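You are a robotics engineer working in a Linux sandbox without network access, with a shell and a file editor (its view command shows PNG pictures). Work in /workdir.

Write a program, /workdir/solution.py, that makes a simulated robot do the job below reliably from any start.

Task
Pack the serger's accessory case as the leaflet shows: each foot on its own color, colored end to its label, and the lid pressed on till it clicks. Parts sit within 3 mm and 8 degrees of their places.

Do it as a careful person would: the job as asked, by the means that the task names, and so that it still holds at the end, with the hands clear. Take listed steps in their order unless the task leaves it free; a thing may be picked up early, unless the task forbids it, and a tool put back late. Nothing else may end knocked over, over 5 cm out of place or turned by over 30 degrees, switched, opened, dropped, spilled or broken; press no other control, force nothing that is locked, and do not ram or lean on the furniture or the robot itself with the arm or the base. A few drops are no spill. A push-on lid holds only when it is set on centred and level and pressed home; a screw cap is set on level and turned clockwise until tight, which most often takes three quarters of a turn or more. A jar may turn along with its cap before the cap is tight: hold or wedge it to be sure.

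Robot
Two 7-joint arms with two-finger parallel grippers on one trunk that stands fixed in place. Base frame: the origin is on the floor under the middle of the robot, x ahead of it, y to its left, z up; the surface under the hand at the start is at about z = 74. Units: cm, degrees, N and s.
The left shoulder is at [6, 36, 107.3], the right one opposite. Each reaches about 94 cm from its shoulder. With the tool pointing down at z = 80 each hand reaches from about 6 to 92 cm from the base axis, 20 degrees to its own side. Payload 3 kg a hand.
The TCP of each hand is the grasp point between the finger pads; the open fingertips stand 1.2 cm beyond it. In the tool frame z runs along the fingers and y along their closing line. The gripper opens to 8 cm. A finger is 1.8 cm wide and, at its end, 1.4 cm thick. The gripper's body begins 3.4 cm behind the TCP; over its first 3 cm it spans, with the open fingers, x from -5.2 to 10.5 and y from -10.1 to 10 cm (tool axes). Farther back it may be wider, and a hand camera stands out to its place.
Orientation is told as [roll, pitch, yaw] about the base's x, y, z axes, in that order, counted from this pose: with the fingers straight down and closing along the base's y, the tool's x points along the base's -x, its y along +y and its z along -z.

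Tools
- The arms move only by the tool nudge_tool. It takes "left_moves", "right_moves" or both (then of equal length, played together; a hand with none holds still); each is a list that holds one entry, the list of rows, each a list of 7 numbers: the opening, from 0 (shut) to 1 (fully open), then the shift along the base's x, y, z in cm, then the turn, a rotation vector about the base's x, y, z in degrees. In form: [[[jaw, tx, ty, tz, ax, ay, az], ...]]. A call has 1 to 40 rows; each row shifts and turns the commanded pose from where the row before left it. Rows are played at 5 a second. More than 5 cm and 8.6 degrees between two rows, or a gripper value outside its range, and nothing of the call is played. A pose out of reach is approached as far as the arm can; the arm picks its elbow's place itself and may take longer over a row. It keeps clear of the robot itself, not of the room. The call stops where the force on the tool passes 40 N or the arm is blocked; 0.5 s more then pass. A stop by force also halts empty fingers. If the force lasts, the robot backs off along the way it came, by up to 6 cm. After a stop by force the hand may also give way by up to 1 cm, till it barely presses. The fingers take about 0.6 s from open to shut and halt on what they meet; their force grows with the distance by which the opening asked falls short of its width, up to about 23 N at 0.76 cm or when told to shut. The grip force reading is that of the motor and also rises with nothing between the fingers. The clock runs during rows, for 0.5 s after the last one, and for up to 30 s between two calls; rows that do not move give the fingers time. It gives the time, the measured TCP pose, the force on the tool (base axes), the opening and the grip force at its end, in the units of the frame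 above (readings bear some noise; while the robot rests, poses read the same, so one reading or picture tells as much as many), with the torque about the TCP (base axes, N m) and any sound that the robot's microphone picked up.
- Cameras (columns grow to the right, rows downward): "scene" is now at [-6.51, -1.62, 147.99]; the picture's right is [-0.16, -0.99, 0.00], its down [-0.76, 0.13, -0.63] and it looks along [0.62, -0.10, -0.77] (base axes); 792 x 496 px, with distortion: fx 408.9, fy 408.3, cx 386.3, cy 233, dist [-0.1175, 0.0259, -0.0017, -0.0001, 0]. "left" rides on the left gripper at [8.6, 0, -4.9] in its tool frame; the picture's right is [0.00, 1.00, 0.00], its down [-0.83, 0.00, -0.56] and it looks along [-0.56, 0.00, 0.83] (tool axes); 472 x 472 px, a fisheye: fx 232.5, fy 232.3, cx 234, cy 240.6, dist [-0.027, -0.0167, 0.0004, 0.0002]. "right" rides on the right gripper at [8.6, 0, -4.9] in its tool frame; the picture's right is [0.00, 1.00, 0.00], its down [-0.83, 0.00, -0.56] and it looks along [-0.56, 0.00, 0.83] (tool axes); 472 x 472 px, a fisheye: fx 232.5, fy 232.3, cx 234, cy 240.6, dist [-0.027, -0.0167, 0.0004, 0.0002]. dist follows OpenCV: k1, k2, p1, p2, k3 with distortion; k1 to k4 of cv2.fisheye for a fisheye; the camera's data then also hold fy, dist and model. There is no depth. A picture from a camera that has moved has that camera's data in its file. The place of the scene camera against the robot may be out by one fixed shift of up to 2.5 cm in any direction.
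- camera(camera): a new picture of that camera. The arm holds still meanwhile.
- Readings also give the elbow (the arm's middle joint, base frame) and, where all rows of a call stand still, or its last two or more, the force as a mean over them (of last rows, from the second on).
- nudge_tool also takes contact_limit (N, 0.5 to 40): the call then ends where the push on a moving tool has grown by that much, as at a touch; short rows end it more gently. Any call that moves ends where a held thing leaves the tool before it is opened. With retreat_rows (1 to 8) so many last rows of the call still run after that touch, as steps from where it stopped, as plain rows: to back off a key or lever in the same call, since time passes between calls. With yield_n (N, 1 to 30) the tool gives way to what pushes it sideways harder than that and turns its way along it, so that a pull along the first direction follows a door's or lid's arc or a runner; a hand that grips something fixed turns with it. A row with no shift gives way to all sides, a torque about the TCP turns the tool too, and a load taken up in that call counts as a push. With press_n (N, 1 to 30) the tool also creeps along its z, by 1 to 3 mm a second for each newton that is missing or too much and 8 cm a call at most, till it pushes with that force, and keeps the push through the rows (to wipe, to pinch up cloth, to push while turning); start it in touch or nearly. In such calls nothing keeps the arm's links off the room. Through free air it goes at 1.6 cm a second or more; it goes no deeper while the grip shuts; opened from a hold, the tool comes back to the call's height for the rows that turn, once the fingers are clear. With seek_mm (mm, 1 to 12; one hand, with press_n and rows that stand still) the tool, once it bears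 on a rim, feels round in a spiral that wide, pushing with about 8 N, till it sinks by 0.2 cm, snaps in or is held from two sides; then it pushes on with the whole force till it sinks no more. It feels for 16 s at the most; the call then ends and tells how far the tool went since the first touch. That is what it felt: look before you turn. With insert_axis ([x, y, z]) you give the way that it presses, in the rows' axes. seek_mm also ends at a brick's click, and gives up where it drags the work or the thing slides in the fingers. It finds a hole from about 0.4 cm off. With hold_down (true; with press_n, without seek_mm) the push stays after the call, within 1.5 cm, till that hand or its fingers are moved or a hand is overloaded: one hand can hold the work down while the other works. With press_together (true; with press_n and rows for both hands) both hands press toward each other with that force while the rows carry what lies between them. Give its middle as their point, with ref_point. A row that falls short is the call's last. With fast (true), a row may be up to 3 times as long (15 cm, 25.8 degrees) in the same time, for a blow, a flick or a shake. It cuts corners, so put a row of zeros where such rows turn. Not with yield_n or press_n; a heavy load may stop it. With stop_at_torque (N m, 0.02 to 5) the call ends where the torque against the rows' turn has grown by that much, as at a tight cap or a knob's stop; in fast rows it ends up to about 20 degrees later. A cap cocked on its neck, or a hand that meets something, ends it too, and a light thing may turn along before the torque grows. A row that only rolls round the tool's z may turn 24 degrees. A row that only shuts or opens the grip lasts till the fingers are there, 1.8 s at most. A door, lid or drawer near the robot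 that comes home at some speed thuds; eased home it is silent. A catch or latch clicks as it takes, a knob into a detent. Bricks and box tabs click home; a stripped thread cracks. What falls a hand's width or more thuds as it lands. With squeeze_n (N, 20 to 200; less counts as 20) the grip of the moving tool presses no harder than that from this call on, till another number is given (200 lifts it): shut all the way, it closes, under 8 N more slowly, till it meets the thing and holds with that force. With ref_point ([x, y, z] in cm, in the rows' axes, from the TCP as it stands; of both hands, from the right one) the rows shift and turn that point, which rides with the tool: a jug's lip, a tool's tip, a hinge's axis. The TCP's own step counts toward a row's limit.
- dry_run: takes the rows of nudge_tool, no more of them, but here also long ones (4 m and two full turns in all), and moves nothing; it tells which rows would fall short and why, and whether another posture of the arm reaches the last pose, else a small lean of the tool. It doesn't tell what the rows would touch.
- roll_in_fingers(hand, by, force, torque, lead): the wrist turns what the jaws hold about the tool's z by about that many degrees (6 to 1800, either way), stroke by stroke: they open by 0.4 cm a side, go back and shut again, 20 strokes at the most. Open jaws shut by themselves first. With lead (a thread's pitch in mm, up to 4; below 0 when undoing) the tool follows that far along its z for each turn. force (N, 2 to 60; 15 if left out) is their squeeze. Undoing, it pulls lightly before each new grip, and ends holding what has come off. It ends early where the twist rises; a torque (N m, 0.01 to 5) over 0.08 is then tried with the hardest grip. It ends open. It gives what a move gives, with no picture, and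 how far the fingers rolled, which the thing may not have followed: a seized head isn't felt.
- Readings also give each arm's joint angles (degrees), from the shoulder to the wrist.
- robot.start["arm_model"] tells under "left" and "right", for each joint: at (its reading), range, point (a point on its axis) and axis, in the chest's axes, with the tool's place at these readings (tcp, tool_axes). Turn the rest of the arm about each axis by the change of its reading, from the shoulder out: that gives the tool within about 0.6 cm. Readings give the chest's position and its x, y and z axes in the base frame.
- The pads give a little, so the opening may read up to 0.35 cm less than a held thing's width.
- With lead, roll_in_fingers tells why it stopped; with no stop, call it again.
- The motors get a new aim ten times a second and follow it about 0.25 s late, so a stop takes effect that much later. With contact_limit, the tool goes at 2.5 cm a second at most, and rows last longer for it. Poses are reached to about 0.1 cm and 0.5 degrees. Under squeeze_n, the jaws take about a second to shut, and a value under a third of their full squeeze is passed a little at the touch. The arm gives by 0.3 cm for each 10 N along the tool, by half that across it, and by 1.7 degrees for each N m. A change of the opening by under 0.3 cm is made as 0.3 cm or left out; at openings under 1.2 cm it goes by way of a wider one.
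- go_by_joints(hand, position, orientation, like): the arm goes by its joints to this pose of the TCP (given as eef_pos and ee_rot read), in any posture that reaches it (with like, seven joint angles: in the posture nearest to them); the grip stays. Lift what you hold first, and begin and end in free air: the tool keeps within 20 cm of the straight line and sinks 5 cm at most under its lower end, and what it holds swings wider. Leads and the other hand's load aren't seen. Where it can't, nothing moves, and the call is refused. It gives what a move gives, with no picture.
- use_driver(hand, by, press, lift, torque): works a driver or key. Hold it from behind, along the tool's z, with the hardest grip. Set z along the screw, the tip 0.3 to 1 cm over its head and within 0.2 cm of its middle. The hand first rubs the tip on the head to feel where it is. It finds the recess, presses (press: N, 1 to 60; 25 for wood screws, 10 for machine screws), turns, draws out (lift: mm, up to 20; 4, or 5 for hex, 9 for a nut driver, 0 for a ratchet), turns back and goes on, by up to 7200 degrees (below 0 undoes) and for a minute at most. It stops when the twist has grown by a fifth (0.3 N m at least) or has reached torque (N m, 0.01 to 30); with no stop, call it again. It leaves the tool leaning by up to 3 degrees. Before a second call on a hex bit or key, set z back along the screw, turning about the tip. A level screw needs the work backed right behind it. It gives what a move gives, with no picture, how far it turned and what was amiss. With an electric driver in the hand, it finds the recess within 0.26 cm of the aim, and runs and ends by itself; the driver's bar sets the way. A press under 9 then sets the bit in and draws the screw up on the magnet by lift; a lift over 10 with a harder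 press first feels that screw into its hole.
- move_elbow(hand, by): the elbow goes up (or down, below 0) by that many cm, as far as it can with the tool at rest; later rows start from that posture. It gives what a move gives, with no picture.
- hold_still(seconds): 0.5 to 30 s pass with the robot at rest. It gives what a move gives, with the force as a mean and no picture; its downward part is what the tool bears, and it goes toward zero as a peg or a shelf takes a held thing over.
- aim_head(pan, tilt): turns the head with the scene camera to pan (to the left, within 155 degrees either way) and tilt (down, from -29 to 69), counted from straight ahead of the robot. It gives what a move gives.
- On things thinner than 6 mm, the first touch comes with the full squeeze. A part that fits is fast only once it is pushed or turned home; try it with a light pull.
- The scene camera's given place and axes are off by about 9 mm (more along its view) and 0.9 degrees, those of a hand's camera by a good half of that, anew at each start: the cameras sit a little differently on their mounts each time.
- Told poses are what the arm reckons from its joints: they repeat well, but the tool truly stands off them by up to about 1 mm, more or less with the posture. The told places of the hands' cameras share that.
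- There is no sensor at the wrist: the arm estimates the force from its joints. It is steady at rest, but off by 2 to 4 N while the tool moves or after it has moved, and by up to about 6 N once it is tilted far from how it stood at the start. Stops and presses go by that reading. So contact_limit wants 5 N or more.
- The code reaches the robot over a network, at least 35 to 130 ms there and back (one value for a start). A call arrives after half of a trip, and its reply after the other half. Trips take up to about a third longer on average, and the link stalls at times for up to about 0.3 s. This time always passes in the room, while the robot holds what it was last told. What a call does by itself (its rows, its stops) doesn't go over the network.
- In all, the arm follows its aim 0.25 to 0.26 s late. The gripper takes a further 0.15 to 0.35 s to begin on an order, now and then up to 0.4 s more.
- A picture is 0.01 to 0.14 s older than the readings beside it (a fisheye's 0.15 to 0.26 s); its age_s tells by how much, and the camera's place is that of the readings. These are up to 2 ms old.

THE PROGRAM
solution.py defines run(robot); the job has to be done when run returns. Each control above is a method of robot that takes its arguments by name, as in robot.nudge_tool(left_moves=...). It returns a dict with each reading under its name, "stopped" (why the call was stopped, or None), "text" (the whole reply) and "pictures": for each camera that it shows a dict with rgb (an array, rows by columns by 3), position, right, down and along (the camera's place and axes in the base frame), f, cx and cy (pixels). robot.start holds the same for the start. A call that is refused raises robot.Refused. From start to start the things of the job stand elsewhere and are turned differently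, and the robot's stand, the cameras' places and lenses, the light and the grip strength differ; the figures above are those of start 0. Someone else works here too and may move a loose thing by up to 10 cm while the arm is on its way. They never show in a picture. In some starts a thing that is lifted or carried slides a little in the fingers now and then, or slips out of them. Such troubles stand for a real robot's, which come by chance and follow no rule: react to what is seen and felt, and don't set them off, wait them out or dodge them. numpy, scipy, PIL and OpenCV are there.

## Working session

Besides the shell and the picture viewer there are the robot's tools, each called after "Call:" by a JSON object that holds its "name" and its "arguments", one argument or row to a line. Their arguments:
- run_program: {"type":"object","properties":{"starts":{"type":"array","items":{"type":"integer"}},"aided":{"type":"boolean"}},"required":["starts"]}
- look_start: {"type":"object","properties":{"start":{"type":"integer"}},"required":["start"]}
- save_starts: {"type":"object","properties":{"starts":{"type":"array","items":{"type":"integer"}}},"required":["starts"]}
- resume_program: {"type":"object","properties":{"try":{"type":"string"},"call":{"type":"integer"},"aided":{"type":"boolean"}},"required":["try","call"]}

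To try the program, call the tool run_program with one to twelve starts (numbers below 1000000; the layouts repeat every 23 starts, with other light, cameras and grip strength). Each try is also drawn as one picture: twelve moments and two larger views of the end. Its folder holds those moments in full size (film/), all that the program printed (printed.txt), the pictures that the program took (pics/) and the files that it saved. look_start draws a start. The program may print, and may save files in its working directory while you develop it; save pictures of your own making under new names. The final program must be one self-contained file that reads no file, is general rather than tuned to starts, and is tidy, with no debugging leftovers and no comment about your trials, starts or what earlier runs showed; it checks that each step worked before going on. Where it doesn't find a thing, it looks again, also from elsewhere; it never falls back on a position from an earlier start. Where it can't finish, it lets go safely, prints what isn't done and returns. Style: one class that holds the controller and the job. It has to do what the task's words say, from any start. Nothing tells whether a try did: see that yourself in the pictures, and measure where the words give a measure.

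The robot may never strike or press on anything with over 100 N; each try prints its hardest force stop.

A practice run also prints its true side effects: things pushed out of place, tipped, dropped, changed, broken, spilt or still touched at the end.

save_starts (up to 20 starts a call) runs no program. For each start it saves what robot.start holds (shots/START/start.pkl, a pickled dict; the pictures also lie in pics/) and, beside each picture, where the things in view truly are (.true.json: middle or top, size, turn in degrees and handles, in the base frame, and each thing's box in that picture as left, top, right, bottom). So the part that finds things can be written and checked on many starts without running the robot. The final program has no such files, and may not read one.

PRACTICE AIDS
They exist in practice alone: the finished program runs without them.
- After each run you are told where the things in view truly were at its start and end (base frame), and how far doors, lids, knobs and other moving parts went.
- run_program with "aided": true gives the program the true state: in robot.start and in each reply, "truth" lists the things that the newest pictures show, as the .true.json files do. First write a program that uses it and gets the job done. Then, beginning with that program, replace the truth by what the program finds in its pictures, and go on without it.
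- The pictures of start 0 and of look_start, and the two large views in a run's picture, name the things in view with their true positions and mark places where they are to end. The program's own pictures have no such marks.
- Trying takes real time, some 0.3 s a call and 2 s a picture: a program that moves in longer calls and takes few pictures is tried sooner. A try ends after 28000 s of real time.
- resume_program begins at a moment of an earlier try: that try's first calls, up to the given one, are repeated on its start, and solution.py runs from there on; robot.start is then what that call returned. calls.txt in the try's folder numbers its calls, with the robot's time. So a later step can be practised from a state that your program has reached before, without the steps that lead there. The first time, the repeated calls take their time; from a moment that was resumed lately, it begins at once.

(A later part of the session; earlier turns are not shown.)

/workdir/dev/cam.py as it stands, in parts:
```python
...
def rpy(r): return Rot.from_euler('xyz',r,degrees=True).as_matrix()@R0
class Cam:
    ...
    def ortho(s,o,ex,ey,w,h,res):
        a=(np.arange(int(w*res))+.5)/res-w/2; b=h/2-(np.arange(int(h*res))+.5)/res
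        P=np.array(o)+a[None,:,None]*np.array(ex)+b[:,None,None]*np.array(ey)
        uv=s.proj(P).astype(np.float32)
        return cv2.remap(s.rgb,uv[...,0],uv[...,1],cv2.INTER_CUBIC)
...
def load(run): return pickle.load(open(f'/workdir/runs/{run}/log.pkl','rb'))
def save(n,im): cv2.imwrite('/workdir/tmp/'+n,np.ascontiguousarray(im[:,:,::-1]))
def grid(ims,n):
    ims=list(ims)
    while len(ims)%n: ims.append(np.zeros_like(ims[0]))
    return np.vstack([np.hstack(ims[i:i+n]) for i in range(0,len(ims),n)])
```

```bash
cd /workdir; cat solution.py; cat dev/ba.py; cat tmp/tab2.py; python3 tmp/tab2.py
```

```text
import numpy as np, pickle, time, sys, os
from scipy.spatial.transform import Rotation as Rot
R0=np.diag([-1.,1,-1])
def rpy(r): return Rot.from_euler('xyz',r,degrees=True).as_matrix()@R0
class X:
    def __init__(s,robot):
        s.r=robot; s.last=dict(robot.start); s.log=[]; s.yaw={'left':0,'right':0}
    def pose(s,h): return np.array(s.last[h+'_eef_pos']), rpy(s.last[h+'_ee_rot'])
    def move(s,h,p,e,jaw=1,verbose=False,**kw):
        p0,Ra=s.pose(h); e0=np.array(s.last[h+'_ee_rot'],float); e=np.array(e,float)
        e0[2]+=360*np.round((s.yaw[h]-e0[2])/360)
        d=np.array(p)-p0
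        n=int(max(1,np.ceil(np.linalg.norm(d)/4),np.ceil(np.linalg.norm(e-e0)/7.5)))
        rows=[]
        for i in range(n):
            Rb=rpy(e0+(e-e0)*(i+1)/n); rows.append([jaw,*(d/n),*Rot.from_matrix(Rb@Ra.T).as_rotvec(degrees=True)]); Ra=Rb
        rows+=[[jaw,0,0,0,0,0,0]]
        while rows:
            s.last=s.r.nudge_tool(**{h+'_moves':[[[float(v) for v in r] for r in rows[:40]]]},**kw); rows=rows[40:]
        s.yaw[h]=e[2]
        if verbose or s.last['stopped'] or np.linalg.norm(np.array(s.last[h+'_eef_pos'])-p)>0.4:
            print('move',h,np.round(p,2),e,s.last[h+'_eef_pos'],s.last[h+'_ee_rot'],s.last['stopped'],s.last[h+'_joint angles'],s.last[h+'_wrist_force'],s.last[h+'_grip_width'])
    def pic(s,h,tag):
        r=s.r.camera(camera=h); s.last={**s.last,**r}
        s.log.append((tag,h,dict(s.last)))
    def view(s,h,c,yaw,off,z,tag):
        a=np.radians(yaw); d=np.array([np.cos(a),np.sin(a)])
        p=np.array(c[:2])+d*(8.6-off)
        s.move(h,[p[0],p[1],z],[0,0,yaw]); s.pic(h,tag)
    def done(s): pickle.dump(s.log,open('log.pkl','wb'))
START=int(os.getcwd().split('start')[-1].split('_')[0])
def run(robot):
    x=X(robot)
    T={t['name']:t for t in robot.start['truth']}
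    c=np.array(T['accessory case']['centre']); bx=T['accessory board']['centre'][0]
    S={'left':np.array([6,36,107.3]),'right':np.array([6,-36,107.3])}; sg={'left':1,'right':-1}
    def ok(h,p,R):
        v=p-20.7*R[:,2]-S[h]; a=v@R[:,2]; b=np.linalg.norm(v-a*R[:,2]); return np.hypot(a,b-8.8)<70
    def look(h,at,e,dist,tag,xmax):
        d=at-S[h]; az=np.degrees(np.arctan2(d[1],d[0])); e=[e[0]*sg[h],e[1],az+e[2]*sg[h]]; R=rpy(e)
        p=at-R@[-.56,0,.83]*dist-R@[8.6,0,-4.9]; p[2]=max(p[2],83.5); p[0]=min(p[0],xmax)
        while not ok(h,p,R): p[:2]-=d[:2]/np.linalg.norm(d[:2])
        x.move(h,p,e); x.last=robot.nudge_tool(**{h+'_moves':[[[1,0,0,0,0,0,0]]*2]}); x.pic(h,tag)
    x.move('left',[48,20,100],[0,0,0]); x.move('right',[48,-22,100],[0,0,0]); x.pic('left','over'); x.pic('right','over')
    if START==1:
        for ye in (0,-90,-180):
            x.move('left',[50,14,96],[0,0,ye])
            if ye==0: x.move('right',[50,-10,99],[0,-50,90])
            x.pic('right','hand')
        x.move('right',[48,-22,100],[0,0,0]); x.move('left',[48,20,100],[0,0,0])
    x.move('right',[38,-38,100],[0,0,0])
    for h in ('left','right'):
        for e in ([0,0,70],[25,0,20],[-22,0,20],[0,22,-40],[0,-18,-80],[0,0,-150],[0,0,0]):
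            look(h,c+[0,0,1],e,21,'case',bx+6)
        for p in ([42,8],[42,38],[72,42],[72,15]) if h=='left' else ([70,-28],[42,-22]):
            x.move(h,[p[0],p[1],94],[0,0,0]); x.pic(h,'survey')
        for n,t in sorted(T.items(),key=lambda kv:kv[1]['centre'][1]*sg[h]):
            if n in('accessory case','accessory board','accessory case leaflet','teal t-shirt'): continue
            if (t['centre'][1]>-5)!=(h=='left'): continue
            for e in ([0,0,25],[0,0,-40]): look(h,np.array(t['centre']),e,15,n,bx+10 if t['centre'][1]<32 else 100)
        x.move(h,[*x.pose(h)[0][:2],88],[0,0,x.yaw[h]])
        x.move(h,[38,38*sg[h],100],[0,0,0])
    x.done()
import sys; sys.path.insert(0,'/workdir/dev')
from cam import *
from scipy.optimize import least_squares
def calibrate(cams,case):
    sift=cv2.SIFT_create(1500,contrastThreshold=0.02); F=[]
    for c in cams:
        o=c.t+c.R[:,2]*(c.t[2]-76)/-c.R[2,2]; o[2]=76.9; res=20
        im=c.ortho(o,[1,0,0],[0,1,0],36,36,res); g=cv2.cvtColor(im,cv2.COLOR_RGB2GRAY)
        k,d=sift.detectAndCompute(g,None); xy=np.array([p.pt for p in k])
        P=o+np.c_[(xy[:,0]+.5)/res-18,18-(xy[:,1]+.5)/res,0*xy[:,0]]; uv=c.proj(P)
        ok=(np.hypot(*(uv-c.c).T)<215)&(uv[:,1]<310)
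        F.append((P[ok],uv[ok],d[ok]))
    M=[]; bf=cv2.BFMatcher()
    for i in range(len(cams)):
        for j in range(i):
            if min(len(F[i][0]),len(F[j][0]))<3: continue
            for a,b in bf.knnMatch(F[i][2],F[j][2],k=2):
                if a.distance<0.75*b.distance and np.linalg.norm(F[i][0][a.queryIdx]-F[j][0][a.trainIdx])<2.5:
                    M.append((i,j,*F[i][1][a.queryIdx],*F[j][1][a.trainIdx]))
    M=np.array(M); I=M[:,0].astype(int); J=M[:,1].astype(int); c0=cams[0]
    zc=np.array([0,-.5612,.8277])
    def res(d,ret=False):
        for c in cams: c.set(d)
        Rs=np.array([c.R for c in cams]); ts=np.array([c.t for c in cams])
        a=np.einsum('nij,nj->ni',Rs[I],c0.ray(M[:,2:4])@c0.R); b=np.einsum('nij,nj->ni',Rs[J],c0.ray(M[:,4:6])@c0.R)
        n=np.cross(a,b); nn=np.linalg.norm(n,axis=1)
        if ret:
            s=(np.cross(ts[J]-ts[I],b)*n).sum(1)/nn**2
            return (ts[I]+a*s[:,None])[nn>.4]
        return np.r_[((ts[I]-ts[J])*n).sum(1)/np.maximum(nn,.2),d[:3]@zc*10]
    r=least_squares(res,np.zeros(6),loss='soft_l1',f_scale=.05)
    r=least_squares(res,r.x,loss='cauchy',f_scale=.03)
    e=res(r.x); P=res(r.x,True); q=P[:,:2]-case[:2]; on=(abs(q[:,0]-(-6))<1)&(abs(q[:,1])<11)
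    z=np.median(P[on,2]); d=r.x.copy(); d[:3]+=zc*(z-76.92)
    P=res(d,True); h,b=np.histogram(P[:,2],np.arange(73.5,77.5,.1)); 
    print(len(M),'delta',d[:3].round(3),np.degrees(d[3:6]).round(2),'med err',np.median(abs(e)).round(4),'peaks',[(round(b[i]+.05,2),int(h[i])) for i in np.argsort(-h)[:6]])
    return d
if __name__=='__main__':
    D={}
    for run in sys.argv[1:]:
        L=load(run); case=np.array([t for t in L[0][2]['truth'] if t['name']=='accessory case'][0]['centre'])
        for h in ('left','right'):
            P=[l[2]['pictures'][h] for l in L if l[1]==h and l[0]!='leaf']
            if len(P)>4:
                print(run,h,end=' '); D[run,h]=calibrate([Cam(p) for p in P[:30]],case)
    pickle.dump(D,open('/workdir/tmp/deltas.pkl','wb'))
import json,glob,os,sys,pickle
short={'accessory board':'board','accessory case':'case','accessory case lid':'lid','accessory case leaflet':'leaf','beading foot':'bead','blind hem foot':'hem','cording foot':'cord','elastic foot':'elas','piping foot':'pip','ruffle foot':'ruf','looper brush':'brush','needle case':'ncase','needle inserter':'ins','oil bottle':'oil','thimble':'thim'}
for s in sorted(int(x) for x in os.listdir('shots')):
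    T={}
    for c in ['scene','left','right']:
        for t in json.load(open(f'shots/{s}/pics/000_{c}.true.json'))['things']:
            T[t['name']]=t
    out=[]
    for n,t in sorted(T.items()):
        if n in short:
            c=t['centre']
            out.append('%s(%.0f,%.0f,%.1f|%d%s)'%(short[n],c[0],c[1],c[2],t['yaw'],' T%d'%t['tilt'] if t['tilt'] else ''))
        elif n!='teal t-shirt': out.append(n)
    print(s,' '.join(out))
0 board(66,-9,74.4|-90) case(61,-9,75.9|-90) lid(59,-34,77.7|161) bead(56,36,74.8|85) hem(68,17,75.6|135) cord(54,20,75.7|-150) elas(55,27,75.6|8) brush(76,-13,75.6|-86) ncase(72,-4,75.6|-79) ins(83,18,75.2|126 T13) oil(46,-10,74.8|45) pip(40,23,74.7|-130) ruf(62,24,75.7|161) thim(80,9,76.0|12)
1 board(66,-9,74.4|-90) case(61,-11,75.9|101) leaf(94,-18,87.3|-92) lid(66,-36,77.7|0) bead(63,21,75.7|53) hem(37,13,74.7|-46) cord(56,6,75.7|-105) elas(79,30,75.2|-43 T15) brush(78,-11,75.6|-95) ncase(76,1,75.6|-95) ins(80,20,75.6|-67) oil(65,14,75.7|-8) pip(83,8,74.9|-154 T90) ruf(50,6,75.4|56 T18) thim(75,19,76.0|93)
2 board(66,5,74.4|-91) case(61,5,75.9|-91) leaf(94,4,87.3|-88) lid(60,-22,77.7|-35) bead(53,40,75.7|-12) hem(52,33,75.6|88) cord(48,50,74.8|-73) elas(66,51,74.7|131) brush(81,-5,75.6|-86) ncase(76,11,75.6|-33) ins(82,30,75.5|-77 T27) oil(32,27,74.8|-160) pip(74,35,75.6|120) ruf(61,37,75.7|68) thim(62,33,76.0|89)
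3 board(66,-4,74.4|-90) case(61,-4,75.9|-90) leaf(94,-9,87.3|-91) lid(70,-37,77.7|7) bead(66,21,75.7|-23) hem(71,18,75.6|-27) cord(87,23,74.8|-64) elas(86,34,74.7|-22) brush(76,-13,75.6|83) ncase(76,6,75.6|-95) ins(66,42,74.7|-124) oil(45,4,74.8|14) pip(44,27,74.7|-44) ruf(64,32,75.7|96) thim(47,33,75.1|-78)
4 board(76,-10,74.4|-91) case(71,-10,75.9|-91) lid(76,-39,77.7|25) bead(93,24,75.3|-112 T15) hem(85,24,75.6|-48) cord(74,16,75.7|-32) elas(83,32,74.7|156) brush(84,-19,75.6|83) ncase(86,0,75.6|-96) ins(90,12,75.6|-131) oil(59,20,75.2|-96 T90) pip(60,28,75.2|-159 T22) ruf(82,14,75.7|-152) thim(62,36,75.1|86)
5 board(66,-4,74.4|-89) case(63,-8,75.9|-95) leaf(94,-4,87.3|-89) lid(68,-32,77.7|179) bead(64,30,75.7|39) hem(57,34,75.4|-147 T20) cord(82,24,75.4|90 T17) elas(45,23,74.7|-82) brush(70,12,75.6|-179) ncase(75,6,75.6|-94) ins(72,36,75.3|108 T11) oil(53,23,75.7|-179) pip(57,9,75.6|-142) ruf(81,32,75.4|36 T22) thim(79,7,76.0|81)
6 board(66,1,74.4|-90) case(61,-3,75.9|-3) lid(74,-26,77.7|-92 T1) bead(68,34,75.7|126) hem(45,10,74.7|-26) cord(56,18,75.7|-62) elas(66,27,75.6|-161) brush(78,-1,75.6|-69) ncase(70,11,75.6|83) ins(88,24,74.7|47) oil(38,30,74.8|101) pip(80,17,75.6|162) ruf(45,31,74.8|93) thim(66,44,75.1|-42)
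7 board(71,-4,74.4|-90) case(66,-4,75.9|-90) lid(71,-28,77.7|14) bead(69,34,75.7|-2) hem(82,33,75.6|111) cord(70,26,75.7|-41) elas(56,25,75.5|-54 T23) brush(81,-10,75.6|-139) ncase(78,6,75.6|135) ins(63,17,75.6|-73) oil(73,18,75.7|-105) pip(50,-2,74.7|31) ruf(61,35,75.3|112 T20) thim(44,4,75.1|145)
8 board(66,1,74.4|-88) case(61,1,75.9|-88) leaf(94,-3,87.3|-89) lid(60,-26,77.7|80) bead(51,40,75.3|27 T15) hem(62,40,75.3|56 T21) cord(72,31,75.7|87) elas(42,9,74.7|128) brush(78,23,75.6|-130) ncase(74,8,75.6|-45) ins(82,36,75.3|-137 T13) oil(72,40,75.6|-150 T18) pip(59,32,75.6|138) ruf(48,32,74.9|9 T90) thim(73,-8,76.0|125)
9 board(66,-4,74.4|-90) case(61,-4,75.9|-90) lid(66,-30,77.7|0) bead(77,30,75.7|84) hem(57,18,75.6|-152) cord(91,15,74.8|-119) elas(53,40,74.7|-156) brush(47,6,74.7|51) ncase(72,-4,75.6|97) ins(79,-10,75.6|-147) oil(72,16,75.7|-12) pip(62,29,75.6|55) ruf(38,26,74.8|61) thim(83,16,74.8|-88 T96)
10 board(71,-4,74.4|-90) case(66,-4,75.9|-90) lid(71,-30,77.7|0) bead(61,22,75.7|-62) hem(74,15,75.6|12) cord(83,34,75.7|-74) elas(46,22,74.7|-170) brush(79,-5,75.6|-54) ncase(81,6,75.6|-95) ins(73,38,74.7|-174) oil(69,20,75.7|70) pip(70,28,75.6|174) ruf(58,12,75.7|-91) thim(41,20,75.1|-73)
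11 board(66,-4,74.4|-90) case(61,-4,75.9|-90) leaf(94,-9,87.3|-89) lid(58,-32,77.7|108) bead(78,22,75.7|-57) hem(59,20,75.6|167) cord(77,33,75.7|152) elas(68,16,75.6|28) brush(79,-12,75.6|125) ncase(76,6,75.6|-95) ins(58,41,74.7|-9) oil(43,27,74.8|-122) pip(66,25,75.6|82) ruf(53,29,75.7|-136) thim(80,13,76.0|159)
12 board(76,1,74.4|-90) case(70,4,75.9|88) lid(79,-28,77.7|81) bead(58,31,74.8|98) hem(62,44,74.7|-10) cord(71,45,74.8|-62) elas(63,21,75.6|124) brush(93,22,74.7|82) ncase(87,10,75.6|27) ins(82,32,75.6|87) oil(74,34,75.7|134) pip(86,38,75.6|-13) ruf(93,36,75.3|46 T14) thim(58,7,75.1|-175)
13 board(71,1,74.4|-90) case(66,1,75.9|-90) lid(65,-29,77.7|-159) bead(54,29,74.9|175 T90) hem(83,19,75.6|-138) cord(69,19,75.7|79) elas(64,45,74.7|-88) brush(85,9,75.6|100) ncase(81,11,75.6|-95) ins(81,32,75.6|44) oil(66,31,75.7|-130) pip(78,20,75.6|-164) ruf(80,41,75.3|-142 T14) thim(70,37,76.0|-101)
14 board(66,6,74.4|-90) case(61,6,75.9|-90) lid(66,-20,77.7|0) bead(69,23,75.7|-93) hem(73,36,75.6|-94) cord(52,48,74.8|176) elas(46,34,74.7|139) brush(77,-7,75.6|53) ncase(73,9,75.6|1) ins(59,38,75.6|-103) oil(85,34,74.8|84) pip(54,32,75.6|-77) ruf(35,35,74.8|-100) thim(91,28,75.1|-92)
15 board(66,5,74.4|-92) case(61,5,75.9|-92) lid(65,-21,77.7|-2) bead(79,20,75.7|-89) hem(57,33,75.6|-165) cord(50,42,75.3|-130 T15) elas(51,32,75.4|-30 T29) brush(77,-7,75.6|-66) ncase(76,15,75.6|-97) ins(65,41,75.6|60) oil(74,41,75.7|74) pip(87,28,74.7|162) ruf(89,36,74.8|19) thim(52,22,76.0|-137)
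16 board(66,-10,74.4|-90) case(62,-9,75.9|-80) lid(66,-36,77.7|0) bead(48,30,74.8|29) hem(82,11,75.2|-69 T15) cord(70,16,75.7|-96) elas(56,27,75.6|27) brush(79,-12,75.6|-92) ncase(76,0,75.6|-95) ins(66,23,75.6|-130) oil(72,30,75.2|177 T30) pip(82,18,75.2|154 T18) ruf(42,23,74.8|-63) thim(62,15,76.0|137)
17 board(71,1,74.4|-90) case(66,1,75.9|-90) lid(69,-24,77.7|-176) bead(74,19,75.7|3) hem(60,30,75.6|128) cord(67,16,75.7|-89) elas(80,40,75.3|55 T20) brush(81,-3,75.6|-86) ncase(80,9,75.6|-144) ins(68,42,75.2|95 T9) oil(79,30,75.7|34) pip(94,28,74.7|-164) ruf(50,33,74.8|103) thim(65,25,76.0|34)
18 board(71,6,74.4|-90) case(66,6,75.9|-90) lid(65,-22,77.7|81) bead(76,34,75.7|-132) hem(94,36,74.7|-72) cord(79,22,75.7|-67) elas(57,36,75.6|-152) brush(77,-15,75.6|90) ncase(81,16,75.6|-95) ins(91,26,74.7|83) oil(66,46,75.2|41 T14) pip(68,23,75.6|177) ruf(54,51,74.8|9) thim(81,36,76.0|-78)
19 board(66,6,74.4|-90) case(61,6,75.9|-90) lid(69,-21,77.7|4) bead(80,22,75.7|-67) hem(49,31,74.9|35 T90) cord(72,24,75.7|-44) elas(62,50,74.7|169) brush(74,-6,75.6|-57) ncase(74,11,75.6|4) ins(81,30,75.6|-165) oil(82,40,75.7|-15) pip(45,14,74.7|141) ruf(68,43,75.7|46) thim(62,40,76.0|-113)
20 board(66,6,74.4|-90) case(61,6,75.9|-90) leaf(94,-3,87.3|-91) lid(62,-22,77.7|83) bead(80,46,74.8|-71) hem(71,-0,75.6|-2) cord(40,12,74.8|149) elas(64,45,75.3|53 T21) brush(77,-17,75.6|93) ncase(73,12,75.6|-92) ins(84,40,75.2|17 T9) oil(88,23,74.8|38) pip(52,30,75.6|-160) ruf(80,22,75.7|26) thim(80,10,76.0|-22)
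21 board(67,-12,74.4|-90) case(62,-12,75.9|-90) lid(58,-40,77.7|-17) bead(60,17,75.7|144) hem(66,6,75.6|174) cord(62,28,75.4|1 T17) elas(50,8,75.2|105 T13) brush(76,-34,75.6|-101) ncase(74,-10,75.6|-145) ins(80,25,75.6|-109) oil(53,21,75.7|-123) pip(81,12,75.6|14) ruf(77,0,75.7|-48) thim(78,-23,76.0|-158)
22 board(66,6,74.4|-90) case(61,6,75.9|-90) lid(52,-22,77.5|88 T4) bead(50,39,75.3|-74 T15) hem(88,29,74.7|135) cord(80,30,75.7|-20) elas(45,10,74.7|-156) brush(78,-7,75.6|51) ncase(76,16,75.6|-95) ins(62,46,75.2|34 T9) oil(45,33,74.8|-161) pip(67,40,75.6|-78) ruf(76,38,75.7|173) thim(80,1,76.0|-41)
23 board(66,-9,74.4|-90) case(61,-9,75.9|-90) lid(59,-34,77.7|161) bead(56,36,74.8|85) hem(68,17,75.6|135) cord(54,20,75.7|-150) elas(55,27,75.6|8) brush(76,-13,75.6|-86) ncase(72,-4,75.6|-79) ins(83,18,75.2|126 T13) oil(46,-10,74.8|45) pip(40,23,74.7|-130) ruf(62,24,75.7|161) thim(80,9,76.0|12)
24 board(66,-9,74.4|-90) case(61,-11,75.9|101) lid(66,-36,77.7|0) bead(63,21,75.7|53) hem(37,13,74.7|-46) cord(56,6,75.7|-105) elas(79,30,75.2|-43 T15) brush(78,-11,75.6|-95) ncase(76,1,75.6|-95) ins(80,20,75.6|-67) oil(65,14,75.7|-8) pip(83,8,74.9|-154 T90) ruf(50,6,75.4|56 T18) thim(75,19,76.0|93)
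25 board(66,5,74.4|-91) case(61,5,75.9|-91) lid(60,-22,77.7|-35) bead(53,40,75.7|-12) hem(52,33,75.6|88) cord(48,50,74.8|-73) elas(66,51,74.7|131) brush(81,-5,75.6|-86) ncase(76,11,75.6|-33) ins(82,30,75.5|-77 T27) oil(32,27,74.8|-160) pip(74,35,75.6|120) ruf(61,37,75.7|68) thim(62,33,76.0|89)
```

View /workdir/start0/pics/000_scene.png

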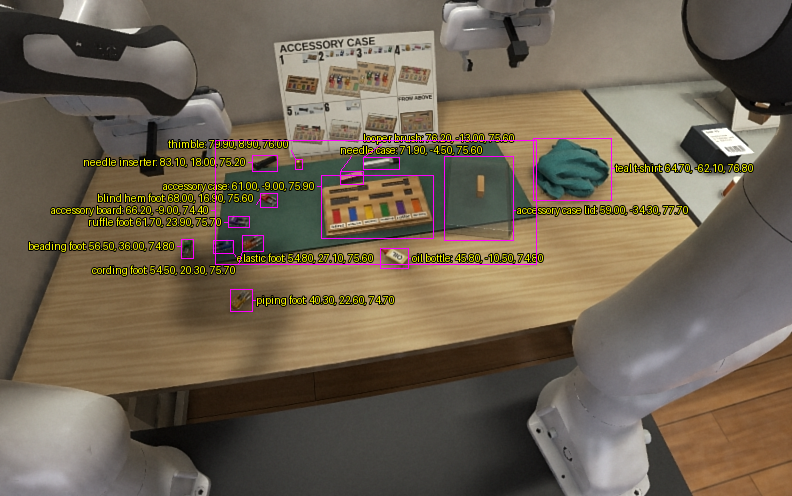

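```bash
cd /workdir; for r in runs/009_*; do echo $r; cat $r/printed.txt | cut -c1-200 | head -5; done; cat > tmp/v.py <<'E'
import sys; sys.path.insert(0,'/workdir/dev')
from cam import *
L=load('009_start1')
print([(l[0],l[1]) for l in L])
ims=[l[2]['pictures'][l[1]]['rgb'] for l in L]
save('a.png',grid(ims[:12],4))
E
python3 tmp/v.py
```

```text
runs/009_start1
runs/009_start12
runs/009_start16
runs/009_start2
runs/009_start20
runs/009_start22
runs/009_start4
runs/009_start6
runs/009_start8
runs/009_start9
[('over', 'left'), ('over', 'right'), ('hand', 'right'), ('hand', 'right'), ('hand', 'right'), ('case', 'left'), ('case', 'left'), ('case', 'left'), ('case', 'left'), ('case', 'left'), ('case', 'left'), ('case', 'left'), ('survey', 'left'), ('survey', 'left'), ('survey', 'left'), ('survey', 'left'), ('needle case', 'left'), ('needle case', 'left'), ('cording foot', 'left'), ('cording foot', 'left'), ('ruffle foot', 'left'), ('ruffle foot', 'left'), ('piping foot', 'left'), ('piping foot', 'left'), ('blind hem foot', 'left'), ('blind hem foot', 'left'), ('oil bottle', 'left'), ('oil bottle', 'left'), ('thimble', 'left'), ('thimble', 'left'), ('needle inserter', 'left'), ('needle inserter', 'left'), ('beading foot', 'left'), ('beading foot', 'left'), ('elastic foot', 'left'), ('elastic foot', 'left'), ('case', 'right'), ('case', 'right'), ('case', 'right'), ('case', 'right'), ('case', 'right'), ('case', 'right'), ('case', 'right'), ('survey', 'right'), ('survey', 'right'), ('looper brush', 'right'), ('looper brush', 'right'), ('accessory case lid', 'right'), ('accessory case lid', 'right')]
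```

View /workdir/tmp/a.png

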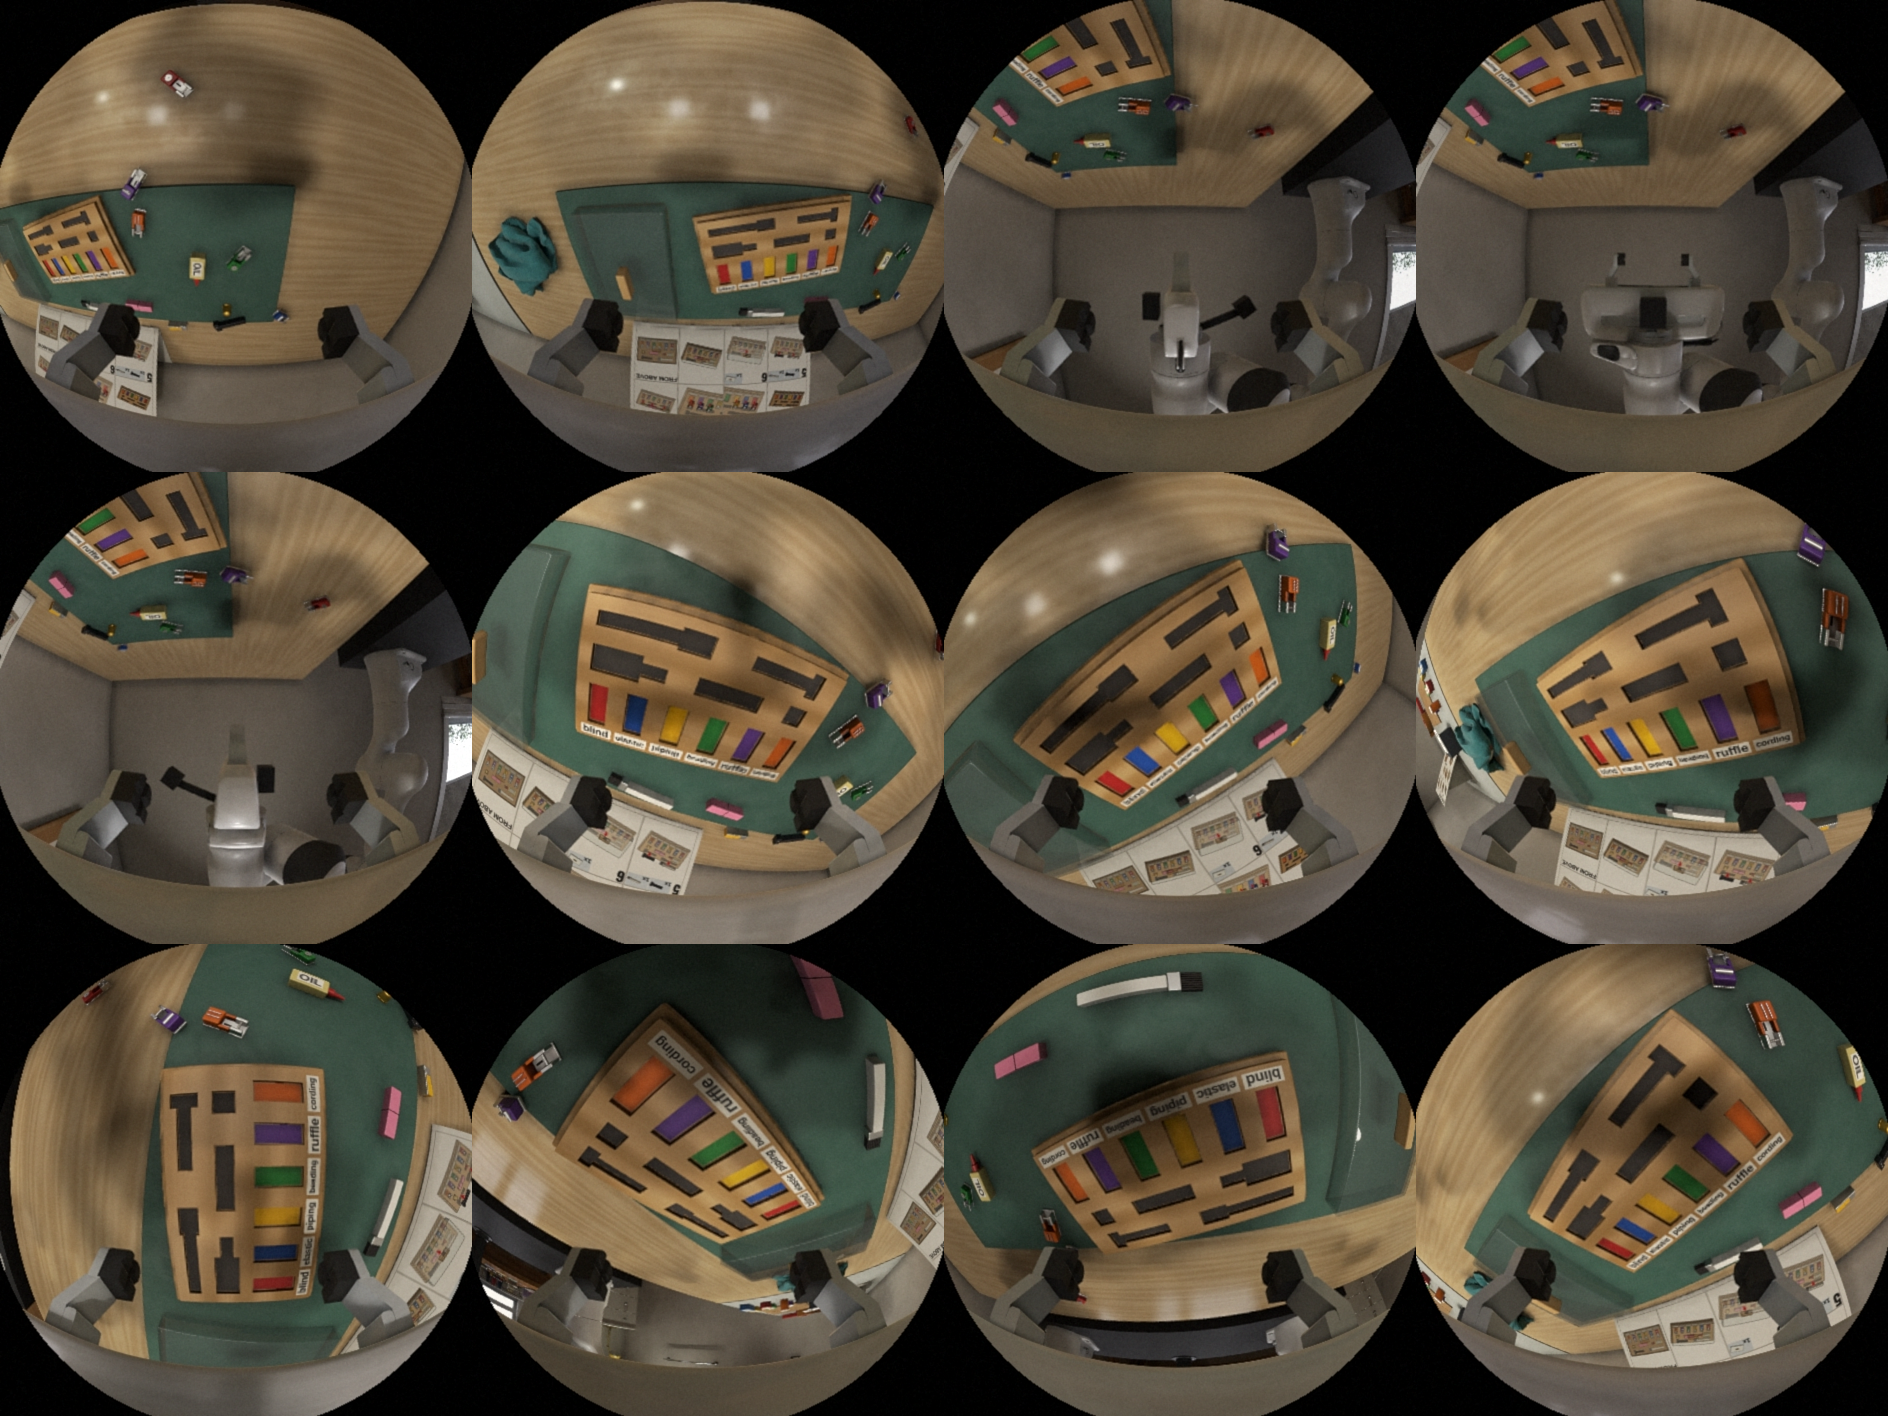

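```bash
cd /workdir; cat > tmp/v.py <<'E'
import sys; sys.path.insert(0,'/workdir/dev')
from cam import *
L=load('009_start1')
ims=[]
for l in L[2:5]:
    r=l[2]; c=Cam(r['pictures']['right']); p=np.array(r['left_eef_pos']); R=rpy(r['left_ee_rot'])
    print(r['left_ee_rot'],r['left_joint angles'],c.t,p)
    ax=R[:,0] if abs(R[0,0])>.5 else R[:,1]
    res=14
    im=c.ortho(p-R[:,2]*14,ax,-R[:,2],44,40,res); im=np.clip(im*1.8,0,255).astype(np.uint8)
    for k in range(-20,21,5):
        cv2.line(im,(int((22+k)*res),0),(int((22+k)*res),40*res),(255,255,0),1); cv2.putText(im,str(k),(int((22+k)*res),12),0,.4,(255,0,0))
    for k in range(0,35,5):
        y=int((20+14-k)*res); cv2.line(im,(0,y),(44*res,y),(255,255,0),1); cv2.putText(im,str(-k),(0,y),0,.4,(255,0,0))
    ims.append(im)
save('a.png',grid(ims,3))
E
python3 tmp/v.py
```

```text
[0.0, 0.0, 0.0] [17.6, -0.4, 9.0, 137.1, 0.1, 43.3, 26.5] [ 49.99 -19.37  95.47] [49.97 14.   95.98]
[-0.1, 0.1, -90.0] [17.6, -0.4, 9.0, 137.0, 0.0, 43.5, -63.4] [ 49.98 -19.37  95.46] [49.98 13.99 95.98]
[0.2, -0.1, 179.9] [17.6, -0.4, 8.9, 137.1, 0.3, 43.4, -153.8] [ 49.98 -19.37  95.47] [50.   14.01 96.01]
```

View /workdir/tmp/a.png

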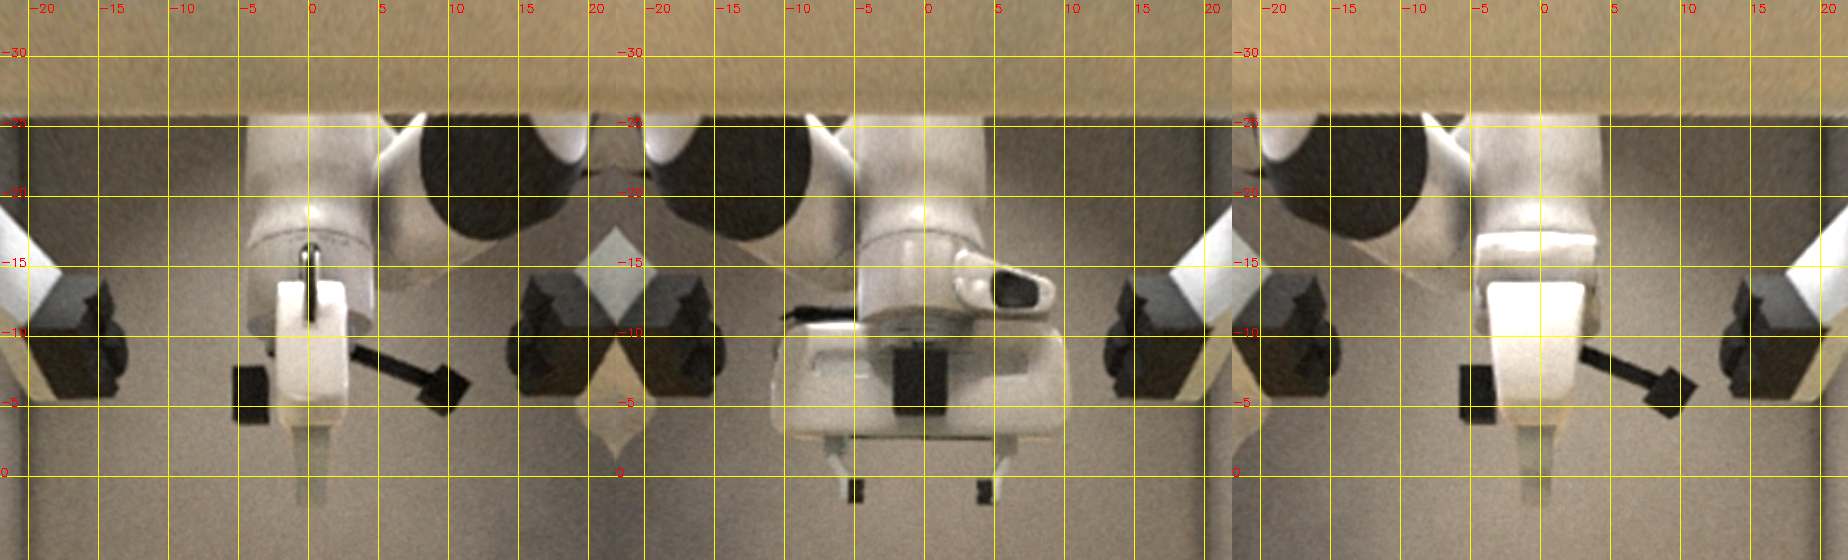

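```bash
cd /workdir; cat > tmp/v.py <<'E'
import sys; sys.path.insert(0,'/workdir/dev')
from cam import *
ims=[]
for run,k in (('009_start1',2),('009_start6',3),('009_start20',0),('009_start12',1)):
    L=[l for l in load(run) if l[0]=='case']; l=L[k]
    c=Cam(l[2]['pictures'][l[1]]); t=[t for t in l[2]['truth'] if t['name']=='accessory case'][0]
    a=np.radians(t['yaw']); print(t)
    ims.append(c.ortho([*t['centre'][:2],76.9],[np.cos(a),np.sin(a),0],[-np.sin(a),np.cos(a),0],28,18,30))
save('a.png',grid(ims,2))
E
python3 tmp/v.py
```

```text
{'name': 'accessory case', 'centre': [61.2, -10.7, 75.9], 'size': [24.8, 15.6, 2.0], 'yaw': 101.0, 'tilt': 0, 'foot_top_z': [74.9, 76.9]}
{'name': 'accessory case', 'centre': [60.8, -2.8, 75.9], 'size': [24.8, 15.6, 2.0], 'yaw': -3.0, 'tilt': 0, 'foot_top_z': [74.9, 76.9]}
{'name': 'accessory case', 'centre': [61.0, 6.0, 75.9], 'size': [24.8, 15.6, 2.0], 'yaw': -90.0, 'tilt': 0, 'foot_top_z': [74.9, 76.9]}
{'name': 'accessory case', 'centre': [70.3, 3.6, 75.9], 'size': [24.8, 15.6, 2.0], 'yaw': 88.0, 'tilt': 0, 'foot_top_z': [74.9, 76.9]}
```

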